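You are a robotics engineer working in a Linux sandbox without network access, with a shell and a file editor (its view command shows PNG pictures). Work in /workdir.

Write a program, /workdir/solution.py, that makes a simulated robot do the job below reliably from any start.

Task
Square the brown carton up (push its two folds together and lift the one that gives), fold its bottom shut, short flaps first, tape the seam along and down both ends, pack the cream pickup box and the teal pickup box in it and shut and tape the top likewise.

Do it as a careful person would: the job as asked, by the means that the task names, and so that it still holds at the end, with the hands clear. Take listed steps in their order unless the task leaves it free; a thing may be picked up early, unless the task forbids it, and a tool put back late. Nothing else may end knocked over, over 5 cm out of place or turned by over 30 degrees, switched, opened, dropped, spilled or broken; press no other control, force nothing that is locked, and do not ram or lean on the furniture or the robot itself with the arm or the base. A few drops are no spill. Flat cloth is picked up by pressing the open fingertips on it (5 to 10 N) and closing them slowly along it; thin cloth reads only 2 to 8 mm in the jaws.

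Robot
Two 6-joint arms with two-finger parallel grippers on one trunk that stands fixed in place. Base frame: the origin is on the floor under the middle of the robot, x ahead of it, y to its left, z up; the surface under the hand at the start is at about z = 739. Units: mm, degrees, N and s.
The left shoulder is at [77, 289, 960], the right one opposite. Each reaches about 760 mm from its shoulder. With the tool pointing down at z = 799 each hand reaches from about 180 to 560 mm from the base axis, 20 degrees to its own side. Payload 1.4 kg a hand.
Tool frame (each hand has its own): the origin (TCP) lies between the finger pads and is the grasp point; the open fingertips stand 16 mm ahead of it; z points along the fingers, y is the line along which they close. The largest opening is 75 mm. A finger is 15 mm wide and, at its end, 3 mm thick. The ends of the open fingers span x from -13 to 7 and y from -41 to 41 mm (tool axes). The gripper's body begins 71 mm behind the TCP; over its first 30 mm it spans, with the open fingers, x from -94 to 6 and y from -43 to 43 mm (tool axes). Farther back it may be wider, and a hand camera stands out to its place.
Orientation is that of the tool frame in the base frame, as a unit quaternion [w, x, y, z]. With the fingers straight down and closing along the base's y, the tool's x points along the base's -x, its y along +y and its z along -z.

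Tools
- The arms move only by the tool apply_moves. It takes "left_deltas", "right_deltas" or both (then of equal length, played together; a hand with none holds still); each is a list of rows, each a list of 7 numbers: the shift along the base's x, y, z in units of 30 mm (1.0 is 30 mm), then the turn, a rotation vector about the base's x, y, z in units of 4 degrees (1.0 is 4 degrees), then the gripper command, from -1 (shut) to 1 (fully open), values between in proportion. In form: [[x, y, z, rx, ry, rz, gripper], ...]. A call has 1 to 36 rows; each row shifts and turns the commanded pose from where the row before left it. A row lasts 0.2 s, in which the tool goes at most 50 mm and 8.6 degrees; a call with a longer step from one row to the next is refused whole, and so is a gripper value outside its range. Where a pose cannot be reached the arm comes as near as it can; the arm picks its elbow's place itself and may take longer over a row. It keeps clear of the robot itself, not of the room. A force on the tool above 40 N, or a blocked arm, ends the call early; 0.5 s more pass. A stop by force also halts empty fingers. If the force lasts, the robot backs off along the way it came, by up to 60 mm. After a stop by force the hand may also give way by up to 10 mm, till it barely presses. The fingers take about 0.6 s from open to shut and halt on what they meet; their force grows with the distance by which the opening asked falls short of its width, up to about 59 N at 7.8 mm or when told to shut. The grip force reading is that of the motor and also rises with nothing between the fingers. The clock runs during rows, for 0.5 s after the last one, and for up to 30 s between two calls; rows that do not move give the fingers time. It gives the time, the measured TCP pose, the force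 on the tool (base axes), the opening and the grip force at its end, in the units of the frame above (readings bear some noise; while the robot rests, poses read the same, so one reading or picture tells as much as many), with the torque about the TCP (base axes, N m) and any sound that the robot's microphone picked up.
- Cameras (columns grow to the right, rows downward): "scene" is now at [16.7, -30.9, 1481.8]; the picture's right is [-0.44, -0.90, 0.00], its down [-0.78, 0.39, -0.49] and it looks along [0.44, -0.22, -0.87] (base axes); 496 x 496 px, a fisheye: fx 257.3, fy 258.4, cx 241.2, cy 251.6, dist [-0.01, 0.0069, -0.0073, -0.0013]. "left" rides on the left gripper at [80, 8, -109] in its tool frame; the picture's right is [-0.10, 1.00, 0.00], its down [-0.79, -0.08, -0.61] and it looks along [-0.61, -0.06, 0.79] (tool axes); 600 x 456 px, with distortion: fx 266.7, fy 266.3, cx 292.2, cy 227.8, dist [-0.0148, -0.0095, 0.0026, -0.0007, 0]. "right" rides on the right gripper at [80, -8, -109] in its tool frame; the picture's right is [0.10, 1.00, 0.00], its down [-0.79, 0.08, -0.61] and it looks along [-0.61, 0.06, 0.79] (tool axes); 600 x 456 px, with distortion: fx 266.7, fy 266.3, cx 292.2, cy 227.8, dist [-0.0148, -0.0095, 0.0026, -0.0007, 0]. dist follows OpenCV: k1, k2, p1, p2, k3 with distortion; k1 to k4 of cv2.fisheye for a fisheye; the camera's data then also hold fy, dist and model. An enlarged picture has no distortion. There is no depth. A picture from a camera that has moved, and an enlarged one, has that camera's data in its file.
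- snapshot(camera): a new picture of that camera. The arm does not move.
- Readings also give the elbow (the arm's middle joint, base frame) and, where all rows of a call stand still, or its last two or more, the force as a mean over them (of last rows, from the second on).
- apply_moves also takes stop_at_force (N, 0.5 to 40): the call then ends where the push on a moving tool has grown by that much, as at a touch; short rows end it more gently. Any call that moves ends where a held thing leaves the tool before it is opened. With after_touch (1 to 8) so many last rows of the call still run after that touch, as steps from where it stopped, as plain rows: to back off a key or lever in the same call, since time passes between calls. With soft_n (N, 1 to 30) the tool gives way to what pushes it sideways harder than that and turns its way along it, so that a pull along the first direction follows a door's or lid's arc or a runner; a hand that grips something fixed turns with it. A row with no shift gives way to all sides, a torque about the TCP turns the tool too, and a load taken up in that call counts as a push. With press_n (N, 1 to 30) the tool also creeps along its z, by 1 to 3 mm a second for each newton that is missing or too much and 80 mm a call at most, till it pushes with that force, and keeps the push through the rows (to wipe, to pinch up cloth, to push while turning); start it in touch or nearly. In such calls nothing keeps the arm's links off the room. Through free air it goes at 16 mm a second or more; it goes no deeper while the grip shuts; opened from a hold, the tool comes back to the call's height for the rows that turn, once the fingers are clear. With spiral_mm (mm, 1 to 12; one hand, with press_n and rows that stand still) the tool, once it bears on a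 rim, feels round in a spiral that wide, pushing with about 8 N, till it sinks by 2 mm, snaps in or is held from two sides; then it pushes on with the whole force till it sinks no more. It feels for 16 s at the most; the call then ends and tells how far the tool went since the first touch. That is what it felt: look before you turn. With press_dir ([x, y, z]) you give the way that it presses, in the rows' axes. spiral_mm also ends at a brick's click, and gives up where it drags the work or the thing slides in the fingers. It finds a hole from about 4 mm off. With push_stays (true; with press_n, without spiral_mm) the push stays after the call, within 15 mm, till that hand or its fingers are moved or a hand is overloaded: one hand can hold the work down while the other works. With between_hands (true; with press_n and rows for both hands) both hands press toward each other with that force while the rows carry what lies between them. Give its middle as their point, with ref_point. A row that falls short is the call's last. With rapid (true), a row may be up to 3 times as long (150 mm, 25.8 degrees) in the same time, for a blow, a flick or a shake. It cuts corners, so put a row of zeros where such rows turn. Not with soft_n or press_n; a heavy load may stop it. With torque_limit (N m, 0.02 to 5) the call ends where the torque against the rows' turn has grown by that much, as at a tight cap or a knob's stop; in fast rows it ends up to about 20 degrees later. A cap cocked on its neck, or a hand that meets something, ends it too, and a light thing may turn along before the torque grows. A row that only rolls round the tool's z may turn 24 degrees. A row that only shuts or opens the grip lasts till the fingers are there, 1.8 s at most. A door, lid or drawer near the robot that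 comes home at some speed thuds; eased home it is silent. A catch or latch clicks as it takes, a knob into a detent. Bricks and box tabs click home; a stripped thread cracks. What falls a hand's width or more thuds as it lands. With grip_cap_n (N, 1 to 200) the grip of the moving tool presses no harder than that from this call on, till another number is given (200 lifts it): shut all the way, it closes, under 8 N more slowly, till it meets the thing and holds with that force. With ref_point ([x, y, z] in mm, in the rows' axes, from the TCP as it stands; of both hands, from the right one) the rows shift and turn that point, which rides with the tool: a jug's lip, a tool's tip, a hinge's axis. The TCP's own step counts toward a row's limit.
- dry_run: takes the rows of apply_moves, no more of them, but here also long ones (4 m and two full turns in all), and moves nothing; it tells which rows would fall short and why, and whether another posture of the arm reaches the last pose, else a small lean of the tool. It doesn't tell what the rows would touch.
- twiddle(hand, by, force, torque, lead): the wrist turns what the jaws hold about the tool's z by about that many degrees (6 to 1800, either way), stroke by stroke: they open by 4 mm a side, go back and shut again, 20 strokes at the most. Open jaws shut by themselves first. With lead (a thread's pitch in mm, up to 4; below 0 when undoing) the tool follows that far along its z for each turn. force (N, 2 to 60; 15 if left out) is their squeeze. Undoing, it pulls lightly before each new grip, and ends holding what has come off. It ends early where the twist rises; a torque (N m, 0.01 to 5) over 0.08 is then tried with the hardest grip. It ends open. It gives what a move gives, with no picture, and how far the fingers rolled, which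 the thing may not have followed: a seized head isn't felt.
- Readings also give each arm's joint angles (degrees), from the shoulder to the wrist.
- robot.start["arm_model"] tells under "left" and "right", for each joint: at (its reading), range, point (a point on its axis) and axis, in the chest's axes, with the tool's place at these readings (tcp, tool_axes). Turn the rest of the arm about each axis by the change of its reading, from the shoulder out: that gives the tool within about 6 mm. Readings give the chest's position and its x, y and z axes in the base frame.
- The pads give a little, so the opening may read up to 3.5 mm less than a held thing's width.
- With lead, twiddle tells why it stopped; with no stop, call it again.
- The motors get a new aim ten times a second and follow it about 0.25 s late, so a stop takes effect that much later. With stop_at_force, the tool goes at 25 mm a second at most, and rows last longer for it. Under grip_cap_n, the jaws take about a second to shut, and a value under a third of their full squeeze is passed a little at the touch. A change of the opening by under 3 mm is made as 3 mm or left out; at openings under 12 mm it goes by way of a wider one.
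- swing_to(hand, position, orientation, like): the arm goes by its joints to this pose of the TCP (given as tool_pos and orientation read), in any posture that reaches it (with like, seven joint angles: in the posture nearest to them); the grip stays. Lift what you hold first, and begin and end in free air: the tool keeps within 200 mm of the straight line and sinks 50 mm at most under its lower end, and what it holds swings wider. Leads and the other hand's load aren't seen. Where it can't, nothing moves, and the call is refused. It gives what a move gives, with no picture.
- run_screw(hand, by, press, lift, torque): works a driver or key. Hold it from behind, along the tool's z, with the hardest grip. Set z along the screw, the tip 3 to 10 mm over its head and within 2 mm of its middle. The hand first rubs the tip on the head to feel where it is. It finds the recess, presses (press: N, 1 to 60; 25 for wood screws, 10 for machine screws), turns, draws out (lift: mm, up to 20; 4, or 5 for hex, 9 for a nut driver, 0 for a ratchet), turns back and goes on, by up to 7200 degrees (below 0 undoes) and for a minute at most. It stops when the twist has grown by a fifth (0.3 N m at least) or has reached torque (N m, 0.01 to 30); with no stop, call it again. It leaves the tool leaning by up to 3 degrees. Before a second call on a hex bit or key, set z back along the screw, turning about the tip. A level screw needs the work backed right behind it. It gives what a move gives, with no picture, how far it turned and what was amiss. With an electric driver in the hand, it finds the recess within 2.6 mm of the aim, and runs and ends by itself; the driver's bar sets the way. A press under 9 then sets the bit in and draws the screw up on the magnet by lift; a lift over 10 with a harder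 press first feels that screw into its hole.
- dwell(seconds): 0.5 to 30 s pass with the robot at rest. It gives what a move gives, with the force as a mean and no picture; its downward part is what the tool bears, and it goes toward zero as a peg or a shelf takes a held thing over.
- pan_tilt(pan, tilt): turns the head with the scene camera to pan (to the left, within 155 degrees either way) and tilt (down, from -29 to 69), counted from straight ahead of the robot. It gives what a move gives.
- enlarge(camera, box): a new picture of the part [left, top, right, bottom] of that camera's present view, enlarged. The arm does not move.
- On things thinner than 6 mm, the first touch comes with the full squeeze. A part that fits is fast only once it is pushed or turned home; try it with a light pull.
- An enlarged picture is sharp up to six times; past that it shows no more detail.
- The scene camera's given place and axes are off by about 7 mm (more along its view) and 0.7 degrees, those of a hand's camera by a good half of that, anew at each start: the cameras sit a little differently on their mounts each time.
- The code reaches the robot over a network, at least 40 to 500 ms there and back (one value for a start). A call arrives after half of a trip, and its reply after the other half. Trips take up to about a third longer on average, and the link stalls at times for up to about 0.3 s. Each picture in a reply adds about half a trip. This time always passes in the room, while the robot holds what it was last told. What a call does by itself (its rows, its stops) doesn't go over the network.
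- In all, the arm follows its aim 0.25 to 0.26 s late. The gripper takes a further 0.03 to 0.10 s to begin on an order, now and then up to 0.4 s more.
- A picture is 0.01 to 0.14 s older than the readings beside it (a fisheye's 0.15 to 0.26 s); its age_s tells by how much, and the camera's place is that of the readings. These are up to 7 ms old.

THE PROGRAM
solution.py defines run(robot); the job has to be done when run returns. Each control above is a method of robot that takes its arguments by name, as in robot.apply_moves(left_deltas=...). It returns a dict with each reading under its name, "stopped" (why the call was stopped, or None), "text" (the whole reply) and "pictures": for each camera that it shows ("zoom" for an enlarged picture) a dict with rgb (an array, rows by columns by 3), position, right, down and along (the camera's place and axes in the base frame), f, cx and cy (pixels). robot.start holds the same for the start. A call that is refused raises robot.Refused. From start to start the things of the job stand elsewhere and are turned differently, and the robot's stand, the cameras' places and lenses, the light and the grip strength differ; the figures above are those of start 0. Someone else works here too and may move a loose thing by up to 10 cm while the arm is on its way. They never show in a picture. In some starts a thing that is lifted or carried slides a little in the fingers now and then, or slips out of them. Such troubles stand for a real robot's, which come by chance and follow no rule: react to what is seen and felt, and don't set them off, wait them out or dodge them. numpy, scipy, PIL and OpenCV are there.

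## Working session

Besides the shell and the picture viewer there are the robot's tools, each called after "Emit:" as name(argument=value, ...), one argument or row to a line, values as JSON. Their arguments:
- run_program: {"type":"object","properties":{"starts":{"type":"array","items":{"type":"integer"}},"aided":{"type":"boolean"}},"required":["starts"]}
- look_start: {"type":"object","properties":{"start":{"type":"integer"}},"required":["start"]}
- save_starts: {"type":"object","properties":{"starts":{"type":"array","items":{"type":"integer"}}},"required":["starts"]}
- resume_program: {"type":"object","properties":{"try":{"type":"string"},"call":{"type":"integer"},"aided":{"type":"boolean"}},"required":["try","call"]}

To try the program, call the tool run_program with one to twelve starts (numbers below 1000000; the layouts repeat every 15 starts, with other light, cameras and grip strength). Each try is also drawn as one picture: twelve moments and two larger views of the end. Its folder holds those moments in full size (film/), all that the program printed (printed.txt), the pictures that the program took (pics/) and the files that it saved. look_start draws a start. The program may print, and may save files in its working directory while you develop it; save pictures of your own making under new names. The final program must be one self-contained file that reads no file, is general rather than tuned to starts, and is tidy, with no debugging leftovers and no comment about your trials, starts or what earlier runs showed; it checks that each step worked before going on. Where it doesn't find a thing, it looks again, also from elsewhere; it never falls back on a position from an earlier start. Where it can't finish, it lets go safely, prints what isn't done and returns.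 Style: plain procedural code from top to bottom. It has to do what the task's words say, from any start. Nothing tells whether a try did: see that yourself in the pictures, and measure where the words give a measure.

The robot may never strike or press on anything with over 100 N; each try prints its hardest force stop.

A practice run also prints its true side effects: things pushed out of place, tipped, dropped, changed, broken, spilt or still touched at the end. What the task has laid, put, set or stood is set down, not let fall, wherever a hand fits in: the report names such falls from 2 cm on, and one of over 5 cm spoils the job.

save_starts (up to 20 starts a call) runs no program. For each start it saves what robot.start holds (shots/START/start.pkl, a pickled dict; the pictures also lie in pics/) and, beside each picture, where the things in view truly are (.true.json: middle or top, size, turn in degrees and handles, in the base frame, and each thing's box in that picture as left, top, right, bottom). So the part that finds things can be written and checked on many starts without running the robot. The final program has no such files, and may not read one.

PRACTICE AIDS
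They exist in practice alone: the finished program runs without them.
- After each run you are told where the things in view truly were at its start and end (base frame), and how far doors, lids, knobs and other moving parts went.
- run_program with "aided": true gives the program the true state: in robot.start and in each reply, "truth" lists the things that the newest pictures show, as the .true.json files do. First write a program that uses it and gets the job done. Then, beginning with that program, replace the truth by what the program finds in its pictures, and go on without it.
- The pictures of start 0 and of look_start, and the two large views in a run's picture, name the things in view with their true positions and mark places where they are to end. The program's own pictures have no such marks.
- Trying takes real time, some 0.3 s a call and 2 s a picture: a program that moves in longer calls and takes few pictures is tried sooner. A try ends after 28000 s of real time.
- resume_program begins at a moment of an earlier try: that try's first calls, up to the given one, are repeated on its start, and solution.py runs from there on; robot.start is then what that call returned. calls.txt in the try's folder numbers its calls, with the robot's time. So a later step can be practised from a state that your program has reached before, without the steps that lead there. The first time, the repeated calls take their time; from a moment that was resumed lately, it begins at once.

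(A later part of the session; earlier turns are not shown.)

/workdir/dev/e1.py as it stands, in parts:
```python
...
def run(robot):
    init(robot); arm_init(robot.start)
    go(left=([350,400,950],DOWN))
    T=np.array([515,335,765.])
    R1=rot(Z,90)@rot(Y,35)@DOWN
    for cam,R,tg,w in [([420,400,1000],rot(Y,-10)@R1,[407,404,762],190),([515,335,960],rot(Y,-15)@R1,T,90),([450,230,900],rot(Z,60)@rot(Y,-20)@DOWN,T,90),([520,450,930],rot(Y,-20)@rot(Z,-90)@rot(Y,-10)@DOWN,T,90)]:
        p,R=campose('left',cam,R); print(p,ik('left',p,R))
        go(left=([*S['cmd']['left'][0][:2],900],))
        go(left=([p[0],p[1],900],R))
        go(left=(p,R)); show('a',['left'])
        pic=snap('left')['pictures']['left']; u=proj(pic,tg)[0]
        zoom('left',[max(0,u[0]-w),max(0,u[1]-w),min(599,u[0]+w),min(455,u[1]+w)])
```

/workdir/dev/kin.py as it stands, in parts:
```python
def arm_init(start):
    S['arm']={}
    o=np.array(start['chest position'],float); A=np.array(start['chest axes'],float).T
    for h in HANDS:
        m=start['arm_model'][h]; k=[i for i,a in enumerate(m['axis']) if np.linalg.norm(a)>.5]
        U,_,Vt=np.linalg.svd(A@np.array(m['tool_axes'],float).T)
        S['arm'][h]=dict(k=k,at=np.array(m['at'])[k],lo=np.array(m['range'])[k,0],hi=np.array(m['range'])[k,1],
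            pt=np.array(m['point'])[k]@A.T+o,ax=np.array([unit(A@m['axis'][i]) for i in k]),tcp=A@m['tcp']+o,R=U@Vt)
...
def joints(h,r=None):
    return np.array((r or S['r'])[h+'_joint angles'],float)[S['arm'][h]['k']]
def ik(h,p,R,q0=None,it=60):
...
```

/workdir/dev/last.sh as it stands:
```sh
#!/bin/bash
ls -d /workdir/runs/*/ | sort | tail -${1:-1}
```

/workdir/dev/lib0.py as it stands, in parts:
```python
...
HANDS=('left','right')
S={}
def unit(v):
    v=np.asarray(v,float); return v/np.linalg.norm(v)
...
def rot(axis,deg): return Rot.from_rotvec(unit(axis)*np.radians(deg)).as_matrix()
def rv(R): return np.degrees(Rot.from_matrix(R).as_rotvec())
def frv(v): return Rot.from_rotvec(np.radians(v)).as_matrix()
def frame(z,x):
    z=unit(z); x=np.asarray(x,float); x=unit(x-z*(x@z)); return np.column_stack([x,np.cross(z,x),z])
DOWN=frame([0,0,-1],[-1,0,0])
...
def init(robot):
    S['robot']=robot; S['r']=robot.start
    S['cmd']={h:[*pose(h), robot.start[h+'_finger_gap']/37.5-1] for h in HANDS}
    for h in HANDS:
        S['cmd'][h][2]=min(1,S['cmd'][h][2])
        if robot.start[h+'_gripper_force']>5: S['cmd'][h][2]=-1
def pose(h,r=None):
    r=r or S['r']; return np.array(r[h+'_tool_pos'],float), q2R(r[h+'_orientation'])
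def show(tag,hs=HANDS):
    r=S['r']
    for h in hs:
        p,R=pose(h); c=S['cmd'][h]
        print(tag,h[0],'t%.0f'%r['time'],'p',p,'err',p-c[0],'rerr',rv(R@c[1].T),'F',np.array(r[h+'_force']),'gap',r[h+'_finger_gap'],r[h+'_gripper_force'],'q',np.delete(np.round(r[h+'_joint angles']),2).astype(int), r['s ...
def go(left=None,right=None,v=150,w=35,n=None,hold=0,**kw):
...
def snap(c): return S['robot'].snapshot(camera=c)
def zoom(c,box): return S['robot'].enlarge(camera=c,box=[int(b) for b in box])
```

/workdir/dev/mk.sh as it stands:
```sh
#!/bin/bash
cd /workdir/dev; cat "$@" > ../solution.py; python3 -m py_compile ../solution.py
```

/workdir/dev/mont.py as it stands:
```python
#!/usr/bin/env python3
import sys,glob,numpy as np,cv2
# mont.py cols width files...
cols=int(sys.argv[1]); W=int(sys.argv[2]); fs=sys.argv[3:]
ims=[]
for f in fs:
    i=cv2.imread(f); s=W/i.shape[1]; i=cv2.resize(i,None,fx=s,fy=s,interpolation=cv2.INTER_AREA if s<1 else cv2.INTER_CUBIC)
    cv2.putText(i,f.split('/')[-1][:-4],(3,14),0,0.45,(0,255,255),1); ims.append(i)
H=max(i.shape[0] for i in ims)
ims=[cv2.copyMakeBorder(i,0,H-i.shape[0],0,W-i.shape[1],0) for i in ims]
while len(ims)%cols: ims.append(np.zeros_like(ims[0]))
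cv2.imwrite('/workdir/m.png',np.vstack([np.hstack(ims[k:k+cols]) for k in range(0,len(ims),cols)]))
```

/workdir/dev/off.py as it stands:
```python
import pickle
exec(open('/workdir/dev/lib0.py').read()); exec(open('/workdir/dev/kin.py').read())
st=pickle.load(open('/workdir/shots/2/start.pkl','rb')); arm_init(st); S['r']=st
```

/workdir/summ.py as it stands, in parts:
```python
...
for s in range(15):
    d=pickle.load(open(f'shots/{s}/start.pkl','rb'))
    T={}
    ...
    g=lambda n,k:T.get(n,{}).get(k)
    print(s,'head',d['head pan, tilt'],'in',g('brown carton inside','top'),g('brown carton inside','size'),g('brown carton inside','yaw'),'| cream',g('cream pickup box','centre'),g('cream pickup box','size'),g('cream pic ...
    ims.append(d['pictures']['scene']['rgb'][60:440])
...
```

View /workdir/m.png

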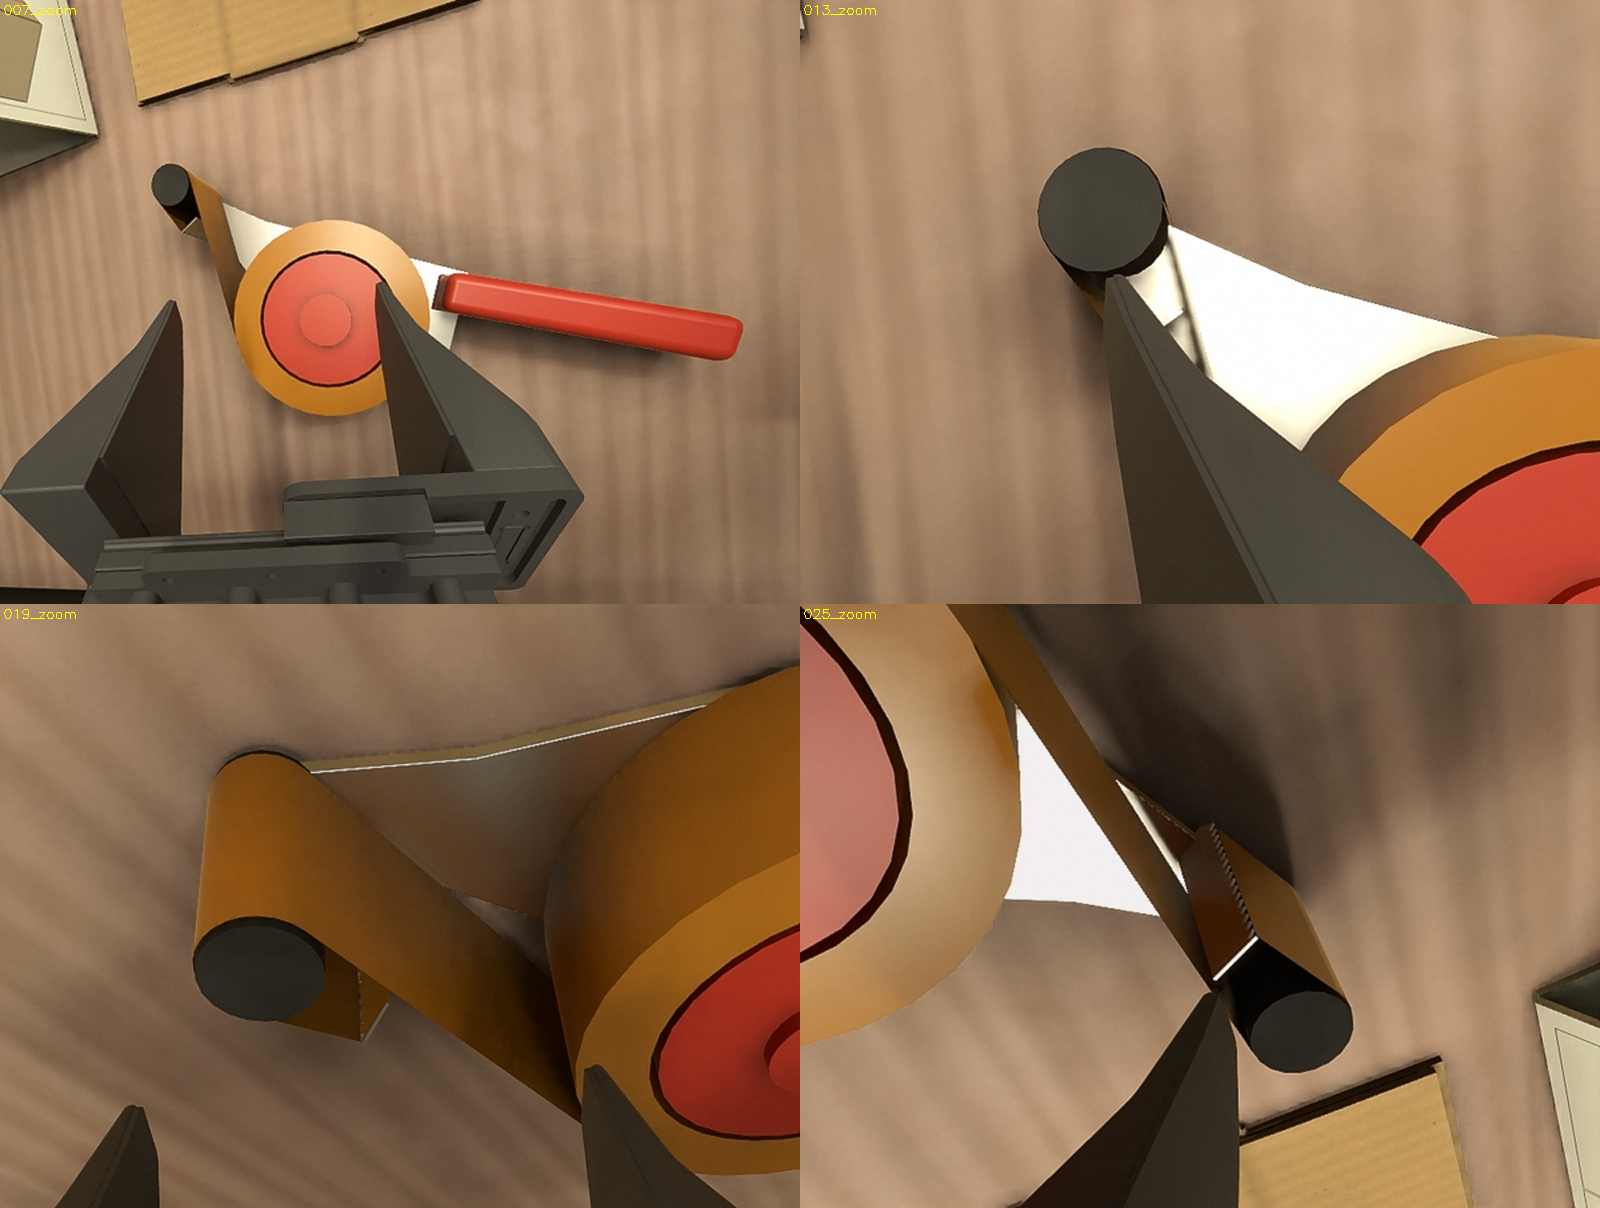

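```bash
cd /workdir; cat >> dev/off.py <<'E'
import json,glob
def loadpic(f):
    p=json.load(open(f[:-4]+'.json'))
    p={k:(np.array(v,float) if isinstance(v,list) else v) for k,v in p.items()}
    p['rgb']=cv2.imread(f)[:,:,::-1].copy(); return p
def ray0(p,u,v): return unit(p['along']+p['right']*(u-p['cx'])/p['f']+p['down']*(v-p['cy'])/p['f'])
def onz0(p,u,v,z):
    d=ray0(p,u,v); return p['position']+d*(z-p['position'][2])/d[2]
E
python3 - <<'E'
exec(open('/workdir/dev/off.py').read())
D='runs/004_start13/pics/'
p=loadpic(D+'007_zoom.png'); print({k:v for k,v in p.items() if k!='rgb'},p['rgb'].shape)
s=600/800; T=733
pts={'roller':(170,186,56),'rollerL':(151.5,186,56),'rollerR':(188.5,186,56),'hub':(326,320,58),'rollL':(234,318,53),'rollB':(327,416,53),'redT':(326,252,54),'redB':(326,386,54),
'h_fa':(450,273,40),'h_fb':(445,310,40),'h_ea':(744,318,40),'h_eb':(736,361,40),'blade':(184,233,55),'blade2':(197,219,55),'pl1':(468,272,3),'pl2':(452,346,3)}
P={k:onz0(p,u*s,v*s,T+z)[:2] for k,(u,v,z) in pts.items()}
e=(P['h_ea']+P['h_eb'])/2; f=(P['h_fa']+P['h_fb'])/2; u=unit(f-e); w=np.array([-u[1],u[0]]); o=(e+f)/2
print(o,np.degrees(np.arctan2(u[1],u[0])))
for k,v in P.items(): print(k,np.array([(v-o)@u,(v-o)@w]))
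p=loadpic(D+'025_zoom.png')
pts={'roller':(1302,1032,56),'rollerL':(1251,1032,56),'rollerR':(1353,1028,56),'blade':(1257,938,55),'blade2':(1214,980,55)}
Q={k:onz0(p,(a-800)*s,(b-604)*s,T+z)[:2] for k,(a,b,z) in pts.items()}
for k,v in Q.items(): print(k,np.array([(v-Q['roller'])@u,(v-Q['roller'])@w]))
p=loadpic('runs/002_start2/pics/006_zoom.png'); T=742
pts={'roller':(1314.5,133,56),'hub':(1231,224,58),'h_f':(1266,293,45),'h_e':(1241,424,45),'rollL':(1172,232,53),'rollR':(1293,225,53)}
Q={k:onz0(p,(a-992),(b),T+z)[:2] for k,(a,b,z) in pts.items()}
u=unit(Q['h_f']-Q['h_e']); w=np.array([-u[1],u[0]]); o=(Q['h_f']+Q['h_e'])/2; print(o,np.degrees(np.arctan2(u[1],u[0])))
for k,v in Q.items(): print(k,np.array([(v-o)@u,(v-o)@w]))
E
```

```text
{'position': array([ 419.6,  399.5, 1005.8]), 'right': array([-1. ,  0.1, -0.2]), 'down': array([0.1, 1. , 0.1]), 'along': array([ 0.2,  0.1, -1. ]), 'f': 299.0, 'cx': 208.9, 'cy': 251.9, 'age_s': 0.045} (453, 600, 3)
[319.8 414. ] -15.75319443311358
roller [229.6 -33.2]
rollerL [241.6 -31.9]
rollerR [217.8 -34.5]
hub [125.   26.4]
rollL [178.7  35.7]
rollB [114.9  79.6]
redT [132.4  -9.6]
redB [118.6  62.7]
h_fa [ 66.2 -10. ]
h_fb [64.5 10. ]
h_ea [-64.3 -10.1]
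h_eb [-66.4  10.1]
blade [217.   -7.9]
blade2 [210.  -16.9]
pl1 [ 50.7 -15.9]
pl2 [50.  30.9]
roller [0. 0.]
rollerL [-11.5   1.7]
rollerR [12.1 -0.6]
blade [-10.5  25.6]
blade2 [-19.2  16. ]
[364.8 491.1] 6.906091973040235
roller [236.3 -24.3]
hub [131.8  35.5]
h_f [65.  0.]
h_e [-65.   0.]
rollL [129.4  91.5]
rollR [132.1 -18. ]
```

```bash
cd /workdir; cat > dev/cam.py <<'E'
def project(pic,P):
    P=np.asarray(P,float); d=P-pic['position']
    x,y,z=d@pic['right'],d@pic['down'],d@pic['along']
    if pic.get('model')=='fisheye':
        r=np.hypot(x,y)+1e-9; t=np.arctan2(r,z); k=pic['dist']
        s=t*(1+k[0]*t**2+k[1]*t**4+k[2]*t**6+k[3]*t**8)/r; a,b=x*s,y*s
    else:
        z=np.maximum(z,1e-3); a,b=x/z,y/z
        if pic.get('model')=='radial':
            k1,k2,p1,p2,k3=pic['dist']; r2=np.minimum(a*a+b*b,3); s=1+k1*r2+k2*r2**2+k3*r2**3
            a,b=a*s+2*p1*a*b+p2*(r2+2*a*a),b*s+p1*(r2+2*b*b)+2*p2*a*b
    return np.stack([a*pic['f']+pic['cx'],b*pic.get('fy',pic['f'])+pic['cy']],-1)
def topview(pic,z,x0,x1,y0,y1,res):
    xs=np.arange(x1,x0,-res); ys=np.arange(y1,y0,-res)
    G=np.stack([*np.meshgrid(xs,ys,indexing='ij'),np.full((len(xs),len(ys)),z)],-1)
    uv=project(pic,G).astype(np.float32)
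    return cv2.remap(np.ascontiguousarray(pic['rgb']),uv[...,0],uv[...,1],cv2.INTER_LINEAR)
E
echo "exec(open('/workdir/dev/cam.py').read())" >> dev/off.py
python3 - <<'E'
exec(open('/workdir/dev/off.py').read())
ims=[]
for s in range(15):
    d=pickle.load(open(f'shots/{s}/start.pkl','rb'))
    T={x['name']:x for x in json.load(open(f'shots/{s}/pics/000_scene.true.json'))['things']}
    z=T['cream pickup box']['foot_top_z'][0]
    im=topview(d['pictures']['scene'],z,50,900,-650,750,3.0)[:,:,::-1].copy()
    for x in range(200,900,200):
        for y in range(-600,700,200): cv2.drawMarker(im,(int((750-y)/3),int((900-x)/3)),(255,0,0) if y else (0,0,255),0,7)
    cv2.putText(im,str(s),(3,18),0,.6,(0,255,255),2)
    ims.append(im)
ims.append(ims[0]*0)
cv2.imwrite('m.png',np.vstack([np.hstack(ims[i*4:i*4+4]) for i in range(4)]))
E
```

```text
(no output)
```

View /workdir/m.png

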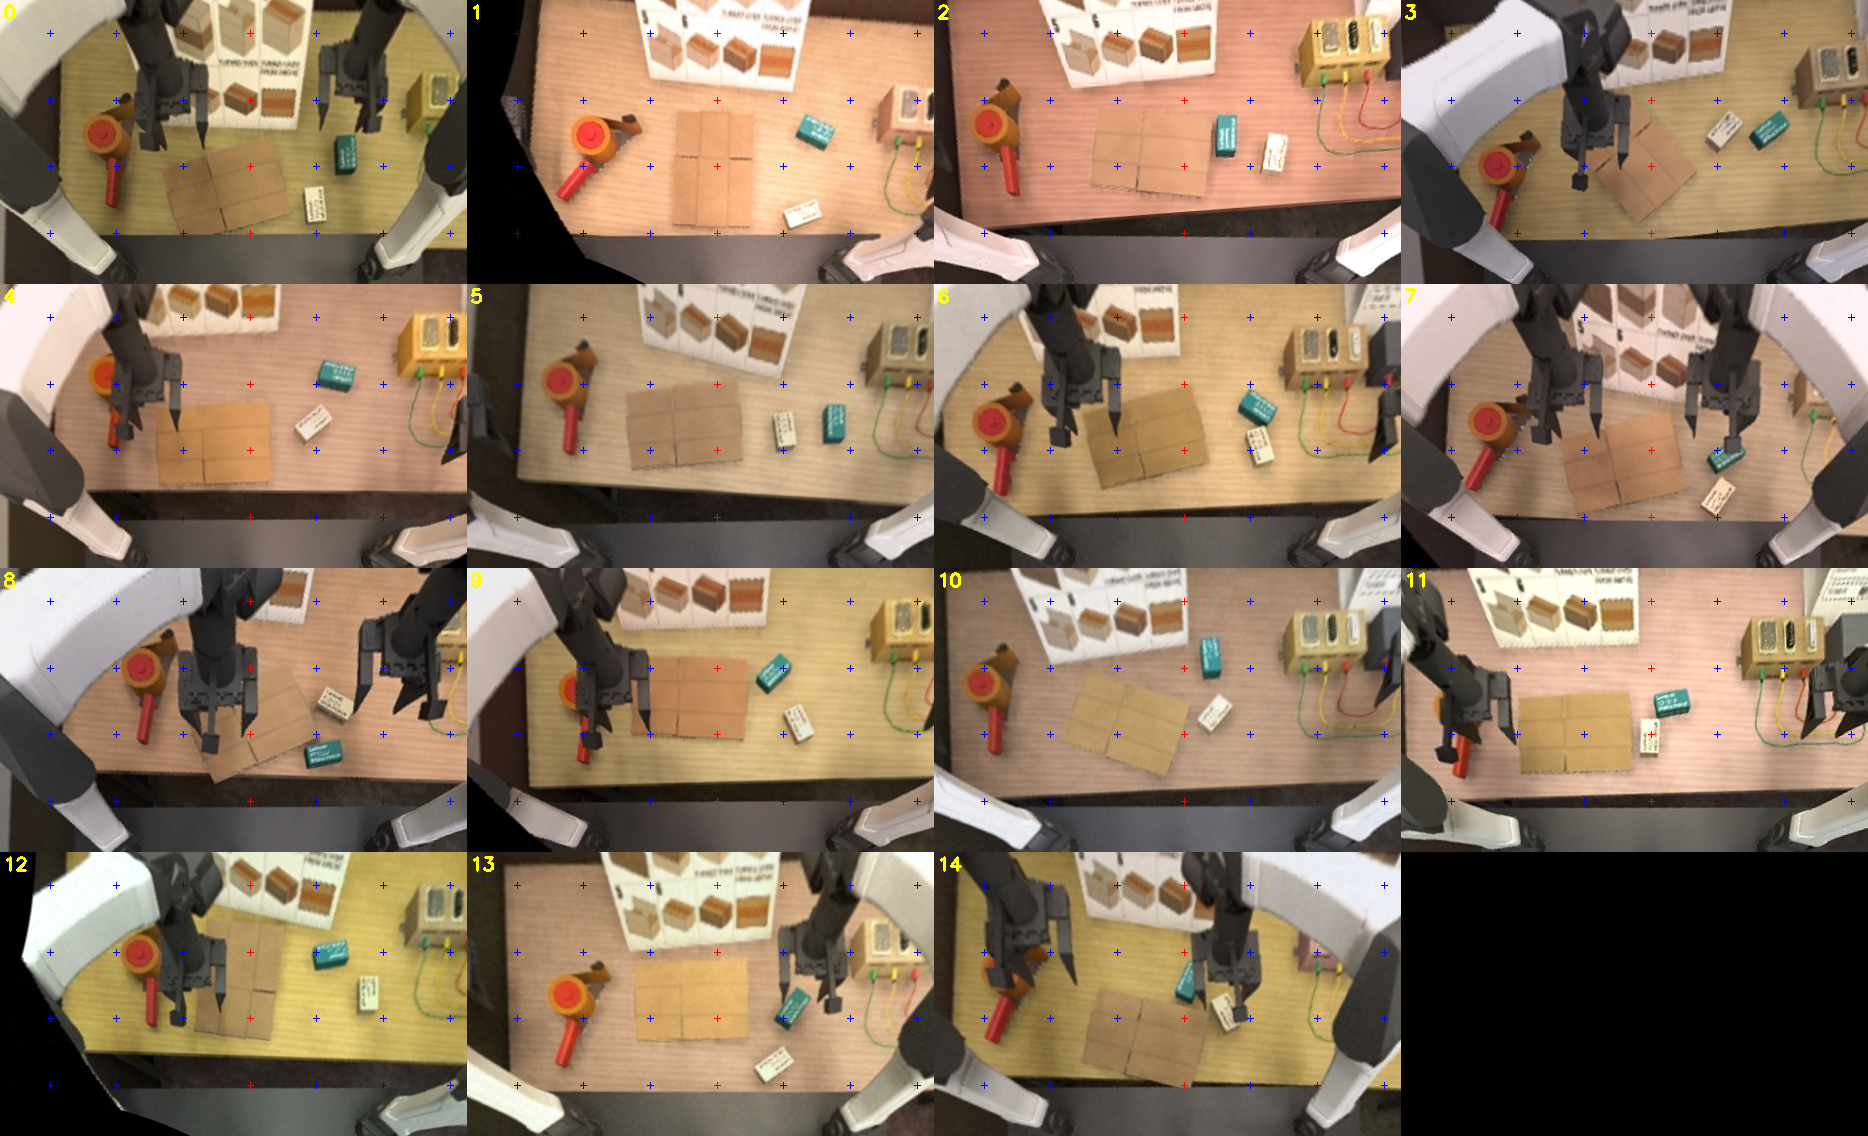

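```bash
cd /workdir/dev; cat > dbg.py <<'E'
TR={}
def truth(tag='',cam='scene',box=None,at=None,w=75):
    if at is not None:
        pic=S.get('scenepic') or snap('scene')['pictures']['scene']; S['scenepic']=pic
        u=project(pic,at); box=[max(0,u[0]-w),max(0,u[1]-w),min(495,u[0]+w),min(495,u[1]+w)]
    r=zoom(cam,box) if box is not None else snap(cam)
    tprint(r,tag); return r
def tprint(r,tag):
    t=r.get('truth')
    if t is None: return
    th=t['things'] if isinstance(t,dict) else t
    N={x['name'].replace('brown carton ',''):x for x in th}; TR.update(N)
    s=' '.join('%s=%.0f'%(''.join(w[0] for w in k.split()),v['now']) for k,v in sorted(N.items()) if 'now' in v)
    c=N.get('brown carton')
    print('  T',tag,s,('C %s yaw %s tilt %s'%(c['centre'],c.get('yaw'),c.get('tilt')) if c else ''))
def reach(h,p,R,q=None):
    q,m=ik(h,np.array(p,float),R,q)
    if m<2: print('!!! reach',h,np.array(p),q,m)
    return q
def mv(left=None,right=None,**kw):
    for h,t in (('left',left),('right',right)):
        if t is not None:
            t=list(t)+[None]*(3-len(t)); c=S['cmd'][h]; q=joints(h)
            p=c[0] if t[0] is None else np.array(t[0],float); R=c[1] if t[1] is None else t[1]
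            for s in (.25,.5,.75,1): q=reach(h,c[0]+s*(p-c[0]),frv(s*rv(R@c[1].T))@c[1],q)
    r=go(left,right,**kw)
    for l in r['text'].split('\n'):
        if 'short' in l or 'sound' in l or 'heard' in l: print('  !!',l)
    return r
def tip(p,R,off=(-3,0,16)): return np.array(p,float)-R@off,R
E
cat > e1.py <<'E'
def run(robot):
    init(robot); arm_init(robot.start); tprint(robot.start,'s')
    robot.pan_tilt(pan=5,tilt=62)
    mv(left=([380,60,1050],frame([1,-1,0],[1,1,0]),-1),right=([380,-60,1050],frame([1,1,0],[0,0,1.]) if 0 else frame([1,1,0],[0,0,-1.]),1)); show('a')
    truth('g',at=[340,100,1050],w=75); truth('g',at=[340,-100,1050],w=75); snap('left'); snap('right')
    mv(left=([300,330,950],DOWN),right=([300,-330,950],DOWN,-1))
    truth('0'); print(TR.get('brown carton'))
    zt=TR['cream pickup box']['foot_top_z'][0]
    yaw=TR['inside']['yaw']; e=rot(Z,yaw)@X; a=np.cross(Z,e)
    c=(np.array(TR['back wall']['pivot'])-e*170); c[2]=zt
    Rl=rot(a,-28)@rot(Z,yaw+90)@DOWN; Rr=rot(a,28)@rot(Z,yaw+90)@DOWN
    L=c-e*170; Rp=c+e*170
    mv(left=tip(L-e*20+Z*40,Rl),right=tip(Rp+e*20+Z*40,Rr)); show('above')
    mv(left=tip(L-e*20-Z*20,Rl),stop_at_force=6); show('touch',['left']); print(S['r']['text'])
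    mv(right=tip(Rp+e*20-Z*20,Rr),stop_at_force=6); show('touch',['right'])
    dz={h:(pose(h)[0]+pose(h)[1]@[-3,0,16])[2]-zt for h in HANDS}; print(dz)
    L=L+Z*dz['left']; Rp=Rp+Z*dz['right']
    truth('touch',at=c,w=90)
    mv(left=tip(L+e*8,Rl),right=tip(Rp-e*8,Rr),v=30); show('push')
    truth('push',at=c,w=90)
    piv=Rp-e*140
    for th in (8,16,30,45,60,75,90,105):
        p=piv+rot(a,-th)@e*132
        mv(right=tip(p,Rr),v=40); show('th%d'%th)
        truth('th',at=c,w=90)
    mv(right=tip(p+e*60+Z*60,Rr),v=40)
    truth('rel',at=c,w=90)
E
./mk.sh lib0.py kin.py cam.py dbg.py e1.py
```

```text
(no output)
```

Emit:
run_program(
  starts=[7],
  aided=true,
)

```text
start 7: the program ran to its end; ended at 38 s after 33 calls; force stops 0; side effects: carton right is still touched; carton left is still touched; picture: runs/005_start7/film.png
truly, at the start (base frame, mm): cream pickup box middle [253.0, -195.0, 755.0], turned -36.0 degrees; brown carton inside top [299.0, 141.0, 811.0], turned -77.0 degrees; teal pickup box middle [374.0, -220.0, 755.0], turned -57.0 degrees; brown carton left wall middle [331.0, 179.0, 746.0], turned to 2.0 degrees (shut 90.0, open 0.0); brown carton left bottom flap middle [255.0, 162.0, 746.0], turned to 0.0 degrees (shut 90.0, open 0.0); brown carton front bottom flap middle [258.0, 132.0, 740.0], turned to 0.0 degrees (shut 90.0, open 0.0); brown carton left top flap middle [406.0, 197.0, 746.0], turned to 0.0 degrees (shut 90.0, open 0.0); brown carton front top flap middle [417.0, 168.0, 740.0], turned to 0.0 degrees (shut 90.0, open 0.0); brown carton back wall middle [369.0, 14.0, 748.0], turned to 178.0 degrees (shut 90.0, open 0.0); brown carton back bottom flap middle [290.0, -5.0, 748.0], turned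 to 0.0 degrees (shut 90.0, open 0.0); brown carton back top flap middle [449.0, 32.0, 748.0], turned to 0.0 degrees (shut 90.0, open 0.0); carton leaflet middle [648.0, -24.0, 871.0], turned -101.0 degrees; red tape gun middle [413.0, 458.0, 767.0], turned -29.0 degrees; green jack plug middle [481.0, -459.0, 780.0], turned -93.0 degrees
truly, at the end (base frame, mm): cream pickup box middle [253.0, -195.0, 755.0], turned -36.0 degrees; brown carton inside top [298.0, 195.0, 853.0], turned -80.0 degrees; teal pickup box middle [374.0, -220.0, 755.0], turned -57.0 degrees; brown carton left wall middle [338.0, 194.0, 782.0], turned to 2.0 degrees (shut 90.0, open 0.0); brown carton right wall middle [368.0, 22.0, 881.0], turned to 2.0 degrees (shut 90.0, open 0.0); brown carton left bottom flap middle [261.0, 180.0, 782.0], turned to 0.0 degrees (shut 90.0, open 0.0); brown carton right bottom flap middle [292.0, 9.0, 882.0], turned to -0.0 degrees (shut 90.0, open 0.0); brown carton back wall middle [363.0, 51.0, 871.0], turned to 178.0 degrees (shut 90.0, open 0.0); brown carton left top flap middle [414.0, 207.0, 781.0], turned to 0.0 degrees (shut 90.0, open 0.0); brown carton right top flap middle [444.0, 36.0, 881.0], turned to -0.0 degrees (shut 90.0, open 0.0); brown carton front bottom flap middle [263.0, 151.0, 792.0], turned to 0.2 degrees (shut 90.0, open 0.0); brown carton back bottom flap middle [283.0, 37.0, 872.0], turned to 0.0 degrees (shut 90.0, open 0.0); brown carton front top flap middle [423.0, 179.0, 791.0], turned to 0.0 degrees (shut 90.0, open 0.0); brown carton back top flap middle [443.0, 65.0, 871.0], turned to 0.0 degrees (shut 90.0, open 0.0); red tape gun middle [413.0, 458.0, 767.0], turned -29.0 degrees; carton leaflet middle [648.0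, -24.0, 871.0], turned -101.0 degrees
truly, parts that move: brown carton left wall turns from 90 (shut) to 0 (open) degrees: 2 at the start, 2 to 2 on the way, 2 at the end; brown carton left bottom flap turns from 90 (shut) to 0 (open) degrees: 0 at the start, 0 to 0 on the way, 0 at the end; brown carton front bottom flap turns from 90 (shut) to 0 (open) degrees: 0 at the start, 0 to 0.2 on the way, 0.2 at the end; brown carton left top flap turns from 90 (shut) to 0 (open) degrees: 0 at the start, 0 to 0 on the way, 0 at the end; brown carton front top flap turns from 90 (shut) to 0 (open) degrees: 0 at the start, 0 to 0 on the way, 0 at the end; brown carton back wall turns from 90 (shut) to 0 (open) degrees: 178 at the start, 178 to 178 on the way, 178 at the end; brown carton back bottom flap turns from 90 (shut) to 0 (open) degrees: 0 at the start, 0 to 0 on the way, 0 at the end; brown carton back top flap turns from 90 (shut) to 0 (open) degrees: 0 at the start, 0 to 0 on the way, 0 at the end
0 37.9 q [21 45 95 37 63  9] 
  T th bbf=0 btf=0 bw=178 fbf=0 ftf=0 lbf=0 ltf=0 lw=2 C [336.0, 148.0, 746.0] yaw -78.0 tilt 4
th30 l t26 p [314.4 257.3 750. ] err [ 1.7 11.2  0.9] rerr [ 1.6 -0.2  0.8] F [-1.   5.7  5.1] gap 0.0 41.5 q [ -8  29 134  13  64   6] 
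th30 r t26 p [384.2 -85.1 804.9] err [ -0.8 -18.1 -13.1] rerr [-2.8  0.6 -0.5] F [ 0.2 -4.8 -0.3] gap 0.0 38.2 q [22 42 93 42 65 10] 
  T th bbf=0 btf=0 bw=178 fbf=0 ftf=0 lbf=0 ltf=0 lw=2 C [336.0, 149.0, 755.0] yaw -78.0 tilt 9
th45 l t28 p [314.4 257.4 750. ] err [ 1.7 11.3  0.9] rerr [ 1.6 -0.2  0.8] F [-0.2  6.7  4.4] gap 0.0 41.4 q [ -8  29 134  13  64   6] 
th45 r t28 p [384.4 -78.7 828.1] err [  4.1 -32.2 -17.2] rerr [-5.9  0.1 -1. ] F [ 1.7 -7.3  0.5] gap 0.0 38.0 q [24 40 90 47 68 13] 
  T th bbf=0 btf=0 bw=178 fbf=0 ftf=0 lbf=0 ltf=0 lw=2 C [336.0, 151.0, 761.0] yaw -78.0 tilt 12
th60 l t30 p [314.4 257.5 749.9] err [ 1.7 11.4  0.8] rerr [ 1.6 -0.2  0.8] F [-0.2  7.3  5.8] gap 0.0 41.4 q [ -8  29 134  13  64   6] 
th60 r t30 p [381.7 -72.  848.5] err [  7.6 -52.1 -17.8] rerr [-9.7 -0.7 -1.4] F [  3.  -12.4   2.7] gap 0.0 38.3 q [26 38 87 52 72 16] 
  T th bbf=0 btf=0 bw=178 fbf=0 ftf=0 lbf=0 ltf=0 lw=2 rbf=-0 rtf=-0 rw=2 C [342.0, 153.0, 767.0] yaw -80.0 tilt 16
th75 l t32 p [314.4 257.5 749.9] err [ 1.7 11.4  0.8] rerr [ 1.7 -0.1  0.8] F [-0.1  7.1  6.6] gap 0.0 40.9 q [ -8  29 134  13  64   6] 
th75 r t32 p [380.3 -63.9 865.5] err [ 13.3 -75.  -14. ] rerr [-14.2  -1.5  -2. ] F [  3.5 -17.5   4.8] gap 0.0 38.2 q [29 38 82 58 76 18] 
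  T th bbf=0 btf=0 bw=178 fbf=0 ftf=0 lbf=0 ltf=0 lw=2 rbf=-0 rtf=-0 rw=2 C [344.0, 155.0, 772.0] yaw -80.0 tilt 19
th90 l t33 p [314.4 257.7 749.8] err [ 1.7 11.6  0.7] rerr [ 1.7 -0.1  0.7] F [-0.9  8.   8.5] gap 0.0 40.5 q [ -8  29 134  13  64   6] 
th90 r t33 p [380.2 -56.5 876.1] err [  20.9 -100.9   -7.9] rerr [-18.7  -2.8  -2.6] F [  1.8 -23.2   8. ] gap 0.0 37.8 q [31 38 77 62 81 21] 
  T th bbf=0 btf=0 bw=178 fbf=0 ftf=0 lbf=0 ltf=0 lw=2 rbf=-0 rw=2 C [345.0, 156.0, 775.0] yaw -80.0 tilt 21
th105 l t35 p [314.  259.4 749.8] err [ 1.3 13.3  0.7] rerr [ 2.2 -0.3  0.3] F [-1.9  7.3  9.3] gap 0.0 40.6 q [ -8  29 134  14  64   6] 
th105 r t35 p [386.3 -52.  868.7] err [  34.7 -129.7  -10.8] rerr [-24.9  -5.4  -3.2] F [  4.4 -28.    8. ] gap 0.0 36.9 q [34 42 73 64 88 24] 
  T th bbf=0 btf=0 bw=178 fbf=0 ftf=0 lbf=0 ltf=0 lw=2 rbf=-0 rw=2 C [346.0, 158.0, 773.0] yaw -79.0 tilt 19
  T rel bbf=0 btf=0 bw=178 fbf=0 ftf=0 lbf=0 ltf=0 lw=2 rbf=-0 rtf=-0 rw=2
```

```bash
cd /workdir; cat $(dev/last.sh)printed.txt | cut -c1-190 | head -60; dev/mont.py 4 496 $(dev/last.sh)pics/*zoom.png
```

```text
  T s bbf=0 btf=0 bw=178 fbf=0 ftf=0 lbf=0 ltf=0 lw=2 
a l t6 p [ 380.5   59.1 1053.8] err [ 0.5 -0.9  3.8] rerr [-0.3 -0.   0.2] F [-0.5  0.2  1.1] gap 0.0 41.9 q [ 42 -12 156 -55  87 -90] 
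a r t6 p [ 381.   -59.  1054.9] err [1.  1.  4.9] rerr [ 0.6  0.2 -0.1] F [-0.4  0.8  0.4] gap 75.1 0.1 q [ 31 -18 148 -41  76   1] 
  T g bbf=0 btf=0 bw=178 fbf=0 ftf=0 lbf=0 ltf=0 lw=2 C [338.0, 150.0, 740.0] yaw -77.0 tilt 0
  T g bbf=0 btf=0 bw=178 fbf=0 ftf=0 lbf=0 ltf=0 lw=2 
  T 0 bbf=0 btf=0 bw=178 fbf=0 lbf=0 ltf=0 lw=2 
{'name': 'brown carton', 'centre': [338.0, 150.0, 740.0], 'size': [200.0, 91.0, 4.0], 'yaw': -77.0, 'tilt': 0, 'foot_top_z': [738.0, 741.0]}
above l t15 p [309.  276.9 794.5] err [2.6 3.5 2.4] rerr [ 0.8 -1.  -0.8] F [0.1 0.3 0.7] gap 0.0 41.8 q [-12  21 132  26  62   0] 
above r t15 p [ 395.3 -115.7  795.9] err [ 0.  -4.2  3.8] rerr [-0.7 -0.5 -0.1] F [-2.6  0.   0.6] gap 0.0 38.2 q [17 42 94 41 63  4] 
STOP stopped in row 3 (left hand): the force on the tool changed by as much as was asked; the commanded pose now lies on the row's line, as far along as the tool got
touch l t18 p [307.4 275.5 749.1] err [0. 0. 0.] rerr [0. 0. 0.] F [0.4 3.1 3. ] gap 0.0 41.9 q [-13  30 134  16  62   0] stopped in row 3 (left hand): the force on the tool changed by as mu
time: 17.5
left_tool_pos: [307.4, 275.5, 749.1]
left_orientation: [0.029, -0.104, 0.965, -0.24]
left_force: [0.4, 3.1, 3.0]
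left_moment: [-0.02, -0.02, 0.01]
left_finger_gap: 0.0
left_gripper_force: 41.9
left_joint angles: [-12.6, 30.1, 0.0, 133.5, 16.2, 62.0, -0.2]
left_elbow: [209.0, 332.9, 1188.1]
right_tool_pos: [396.7, -115.7, 796.2]
right_orientation: [-0.022, -0.11, 0.966, 0.234]
right_force: [0.0, -0.6, 0.7]
right_moment: [0.05, 0.02, 0.01]
right_finger_gap: 0.0
right_gripper_force: 38.2
right_joint angles: [16.9, 42.3, 0.0, 94.3, 40.9, 62.9, 4.4]
right_elbow: [248.9, -243.2, 1154.9]
left joints allow a turn about the tool's z of: [120.0, -120.0]
chest position: [0.0, 0.0, 960.0]
chest axes: [[1.0, 0.0, 0.0], [0.0, 1.0, 0.0], [0.0, 0.0, 1.0]]
head pan, tilt: [4.9, 62.0]
stopped in row 3 (left hand): the force on the tool changed by as much as was asked; the commanded pose now lies on the row's line, as far along as the tool got
STOP stopped in row 2 (right hand): the force on the tool changed by as much as was asked; the commanded pose now lies on the row's line, as far along as the tool got
touch r t20 p [ 401.8 -113.8  752. ] err [0. 0. 0.] rerr [0. 0. 0.] F [ 1.4 -1.3  2.4] gap 0.0 38.5 q [17 48 95 33 63  4] stopped in row 2 (right hand): the force on the tool changed by as m
{'left': np.float64(-3.014480893702398), 'right': np.float64(-0.14306591539036617)}
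  T touch bbf=0 btf=0 bw=178 fbf=0 ftf=0 lbf=0 ltf=0 lw=2 C [338.0, 150.0, 740.0] yaw -77.0 tilt 0
push l t22 p [314.4 257.3 750. ] err [ 1.7 11.2  0.9] rerr [ 1.6 -0.2  0.8] F [-1.7  5.5  2.7] gap 0.0 42.0 q [ -8  29 134  13  64   6] 
push r t22 p [392.  -89.3 752.4] err [ 3.  -5.1  0.4] rerr [-0.7 -0.6 -0.1] F [ 0.3 -1.6  2.8] gap 0.0 38.2 q [20 48 95 32 63  8] 
  T push bbf=0 btf=0 bw=178 fbf=0 ftf=0 lbf=0 ltf=0 lw=2 C [338.0, 149.0, 740.0] yaw -77.0 tilt 0
th8 l t24 p [314.4 257.3 750. ] err [ 1.7 11.2  0.9] rerr [ 1.6 -0.2  0.8] F [-1.   6.3  5.1] gap 0.0 42.1 q [ -8  29 134  13  64   6] 
th8 r t24 p [388.2 -90.1 760.8] err [-0.5 -7.2 -9.6] rerr [-1.   0.2 -0.1] F [ 0.4 -0.6 -0.9] gap 0.0 37.9 q [21 47 95 34 63  9] 
  T th bbf=0 btf=0 bw=178 fbf=0 ftf=0 lbf=0 ltf=0 lw=2 C [337.0, 148.0, 742.0] yaw -78.0 tilt 1
th16 l t25 p [314.4 257.3 750. ] err [ 1.7 11.2  0.9] rerr [ 1.6 -0.2  0.8] F [-0.1  5.8  4.8] gap 0.0 41.1 q [ -8  29 134  13  64   6] 
th16 r t25 p [385.3 -89.6 775.8] err [ -2.5 -10.4 -12.6] rerr [-1.3  0.8 -0.2] F [ 0.4 -2.1 -1.3] gap 0.0 37.9 q [21 45 95 37 63  9] 
  T th bbf=0 btf=0 bw=178 fbf=0 ftf=0 lbf=0 ltf=0 lw=2 C [336.0, 148.0, 746.0] yaw -78.0 tilt 4
th30 l t26 p [314.4 257.3 750. ] err [ 1.7 11.2  0.9] rerr [ 1.6 -0.2  0.8] F [-1.   5.7  5.1] gap 0.0 41.5 q [ -8  29 134  13  64   6] 
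th30 r t26 p [384.2 -85.1 804.9] err [ -0.8 -18.1 -13.1] rerr [-2.8  0.6 -0.5] F [ 0.2 -4.8 -0.3] gap 0.0 38.2 q [22 42 93 42 65 10] 
  T th bbf=0 btf=0 bw=178 fbf=0 ftf=0 lbf=0 ltf=0 lw=2 C [336.0, 149.0, 755.0] yaw -78.0 tilt 9
th45 l t28 p [314.4 257.4 750. ] err [ 1.7 11.3  0.9] rerr [ 1.6 -0.2  0.8] F [-0.2  6.7  4.4] gap 0.0 41.4 q [ -8  29 134  13  64   6] 
th45 r t28 p [384.4 -78.7 828.1] err [  4.1 -32.2 -17.2] rerr [-5.9  0.1 -1. ] F [ 1.7 -7.3  0.5] gap 0.0 38.0 q [24 40 90 47 68 13] 
  T th bbf=0 btf=0 bw=178 fbf=0 ftf=0 lbf=0 ltf=0 lw=2 C [336.0, 151.0, 761.0] yaw -78.0 tilt 12
th60 l t30 p [314.4 257.5 749.9] err [ 1.7 11.4  0.8] rerr [ 1.6 -0.2  0.8] F [-0.2  7.3  5.8] gap 0.0 41.4 q [ -8  29 134  13  64   6] 
th60 r t30 p [381.7 -72.  848.5] err [  7.6 -52.1 -17.8] rerr [-9.7 -0.7 -1.4] F [  3.  -12.4   2.7] gap 0.0 38.3 q [26 38 87 52 72 16] 
  T th bbf=0 btf=0 bw=178 fbf=0 ftf=0 lbf=0 ltf=0 lw=2 rbf=-0 rtf=-0 rw=2 C [342.0, 153.0, 767.0] yaw -80.0 tilt 16
th75 l t32 p [314.4 257.5 749.9] err [ 1.7 11.4  0.8] rerr [ 1.7 -0.1  0.8] F [-0.1  7.1  6.6] gap 0.0 40.9 q [ -8  29 134  13  64   6] 
th75 r t32 p [380.3 -63.9 865.5] err [ 13.3 -75.  -14. ] rerr [-14.2  -1.5  -2. ] F [  3.5 -17.5   4.8] gap 0.0 38.2 q [29 38 82 58 76 18] 
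  T th bbf=0 btf=0 bw=178 fbf=0 ftf=0 lbf=0 ltf=0 lw=2 rbf=-0 rtf=-0 rw=2 C [344.0, 155.0, 772.0] yaw -80.0 tilt 19
th90 l t33 p [314.4 257.7 749.8] err [ 1.7 11.6  0.7] rerr [ 1.7 -0.1  0.7] F [-0.9  8.   8.5] gap 0.0 40.5 q [ -8  29 134  13  64   6] 
th90 r t33 p [380.2 -56.5 876.1] err [  20.9 -100.9   -7.9] rerr [-18.7  -2.8  -2.6] F [  1.8 -23.2   8. ] gap 0.0 37.8 q [31 38 77 62 81 21] 
```

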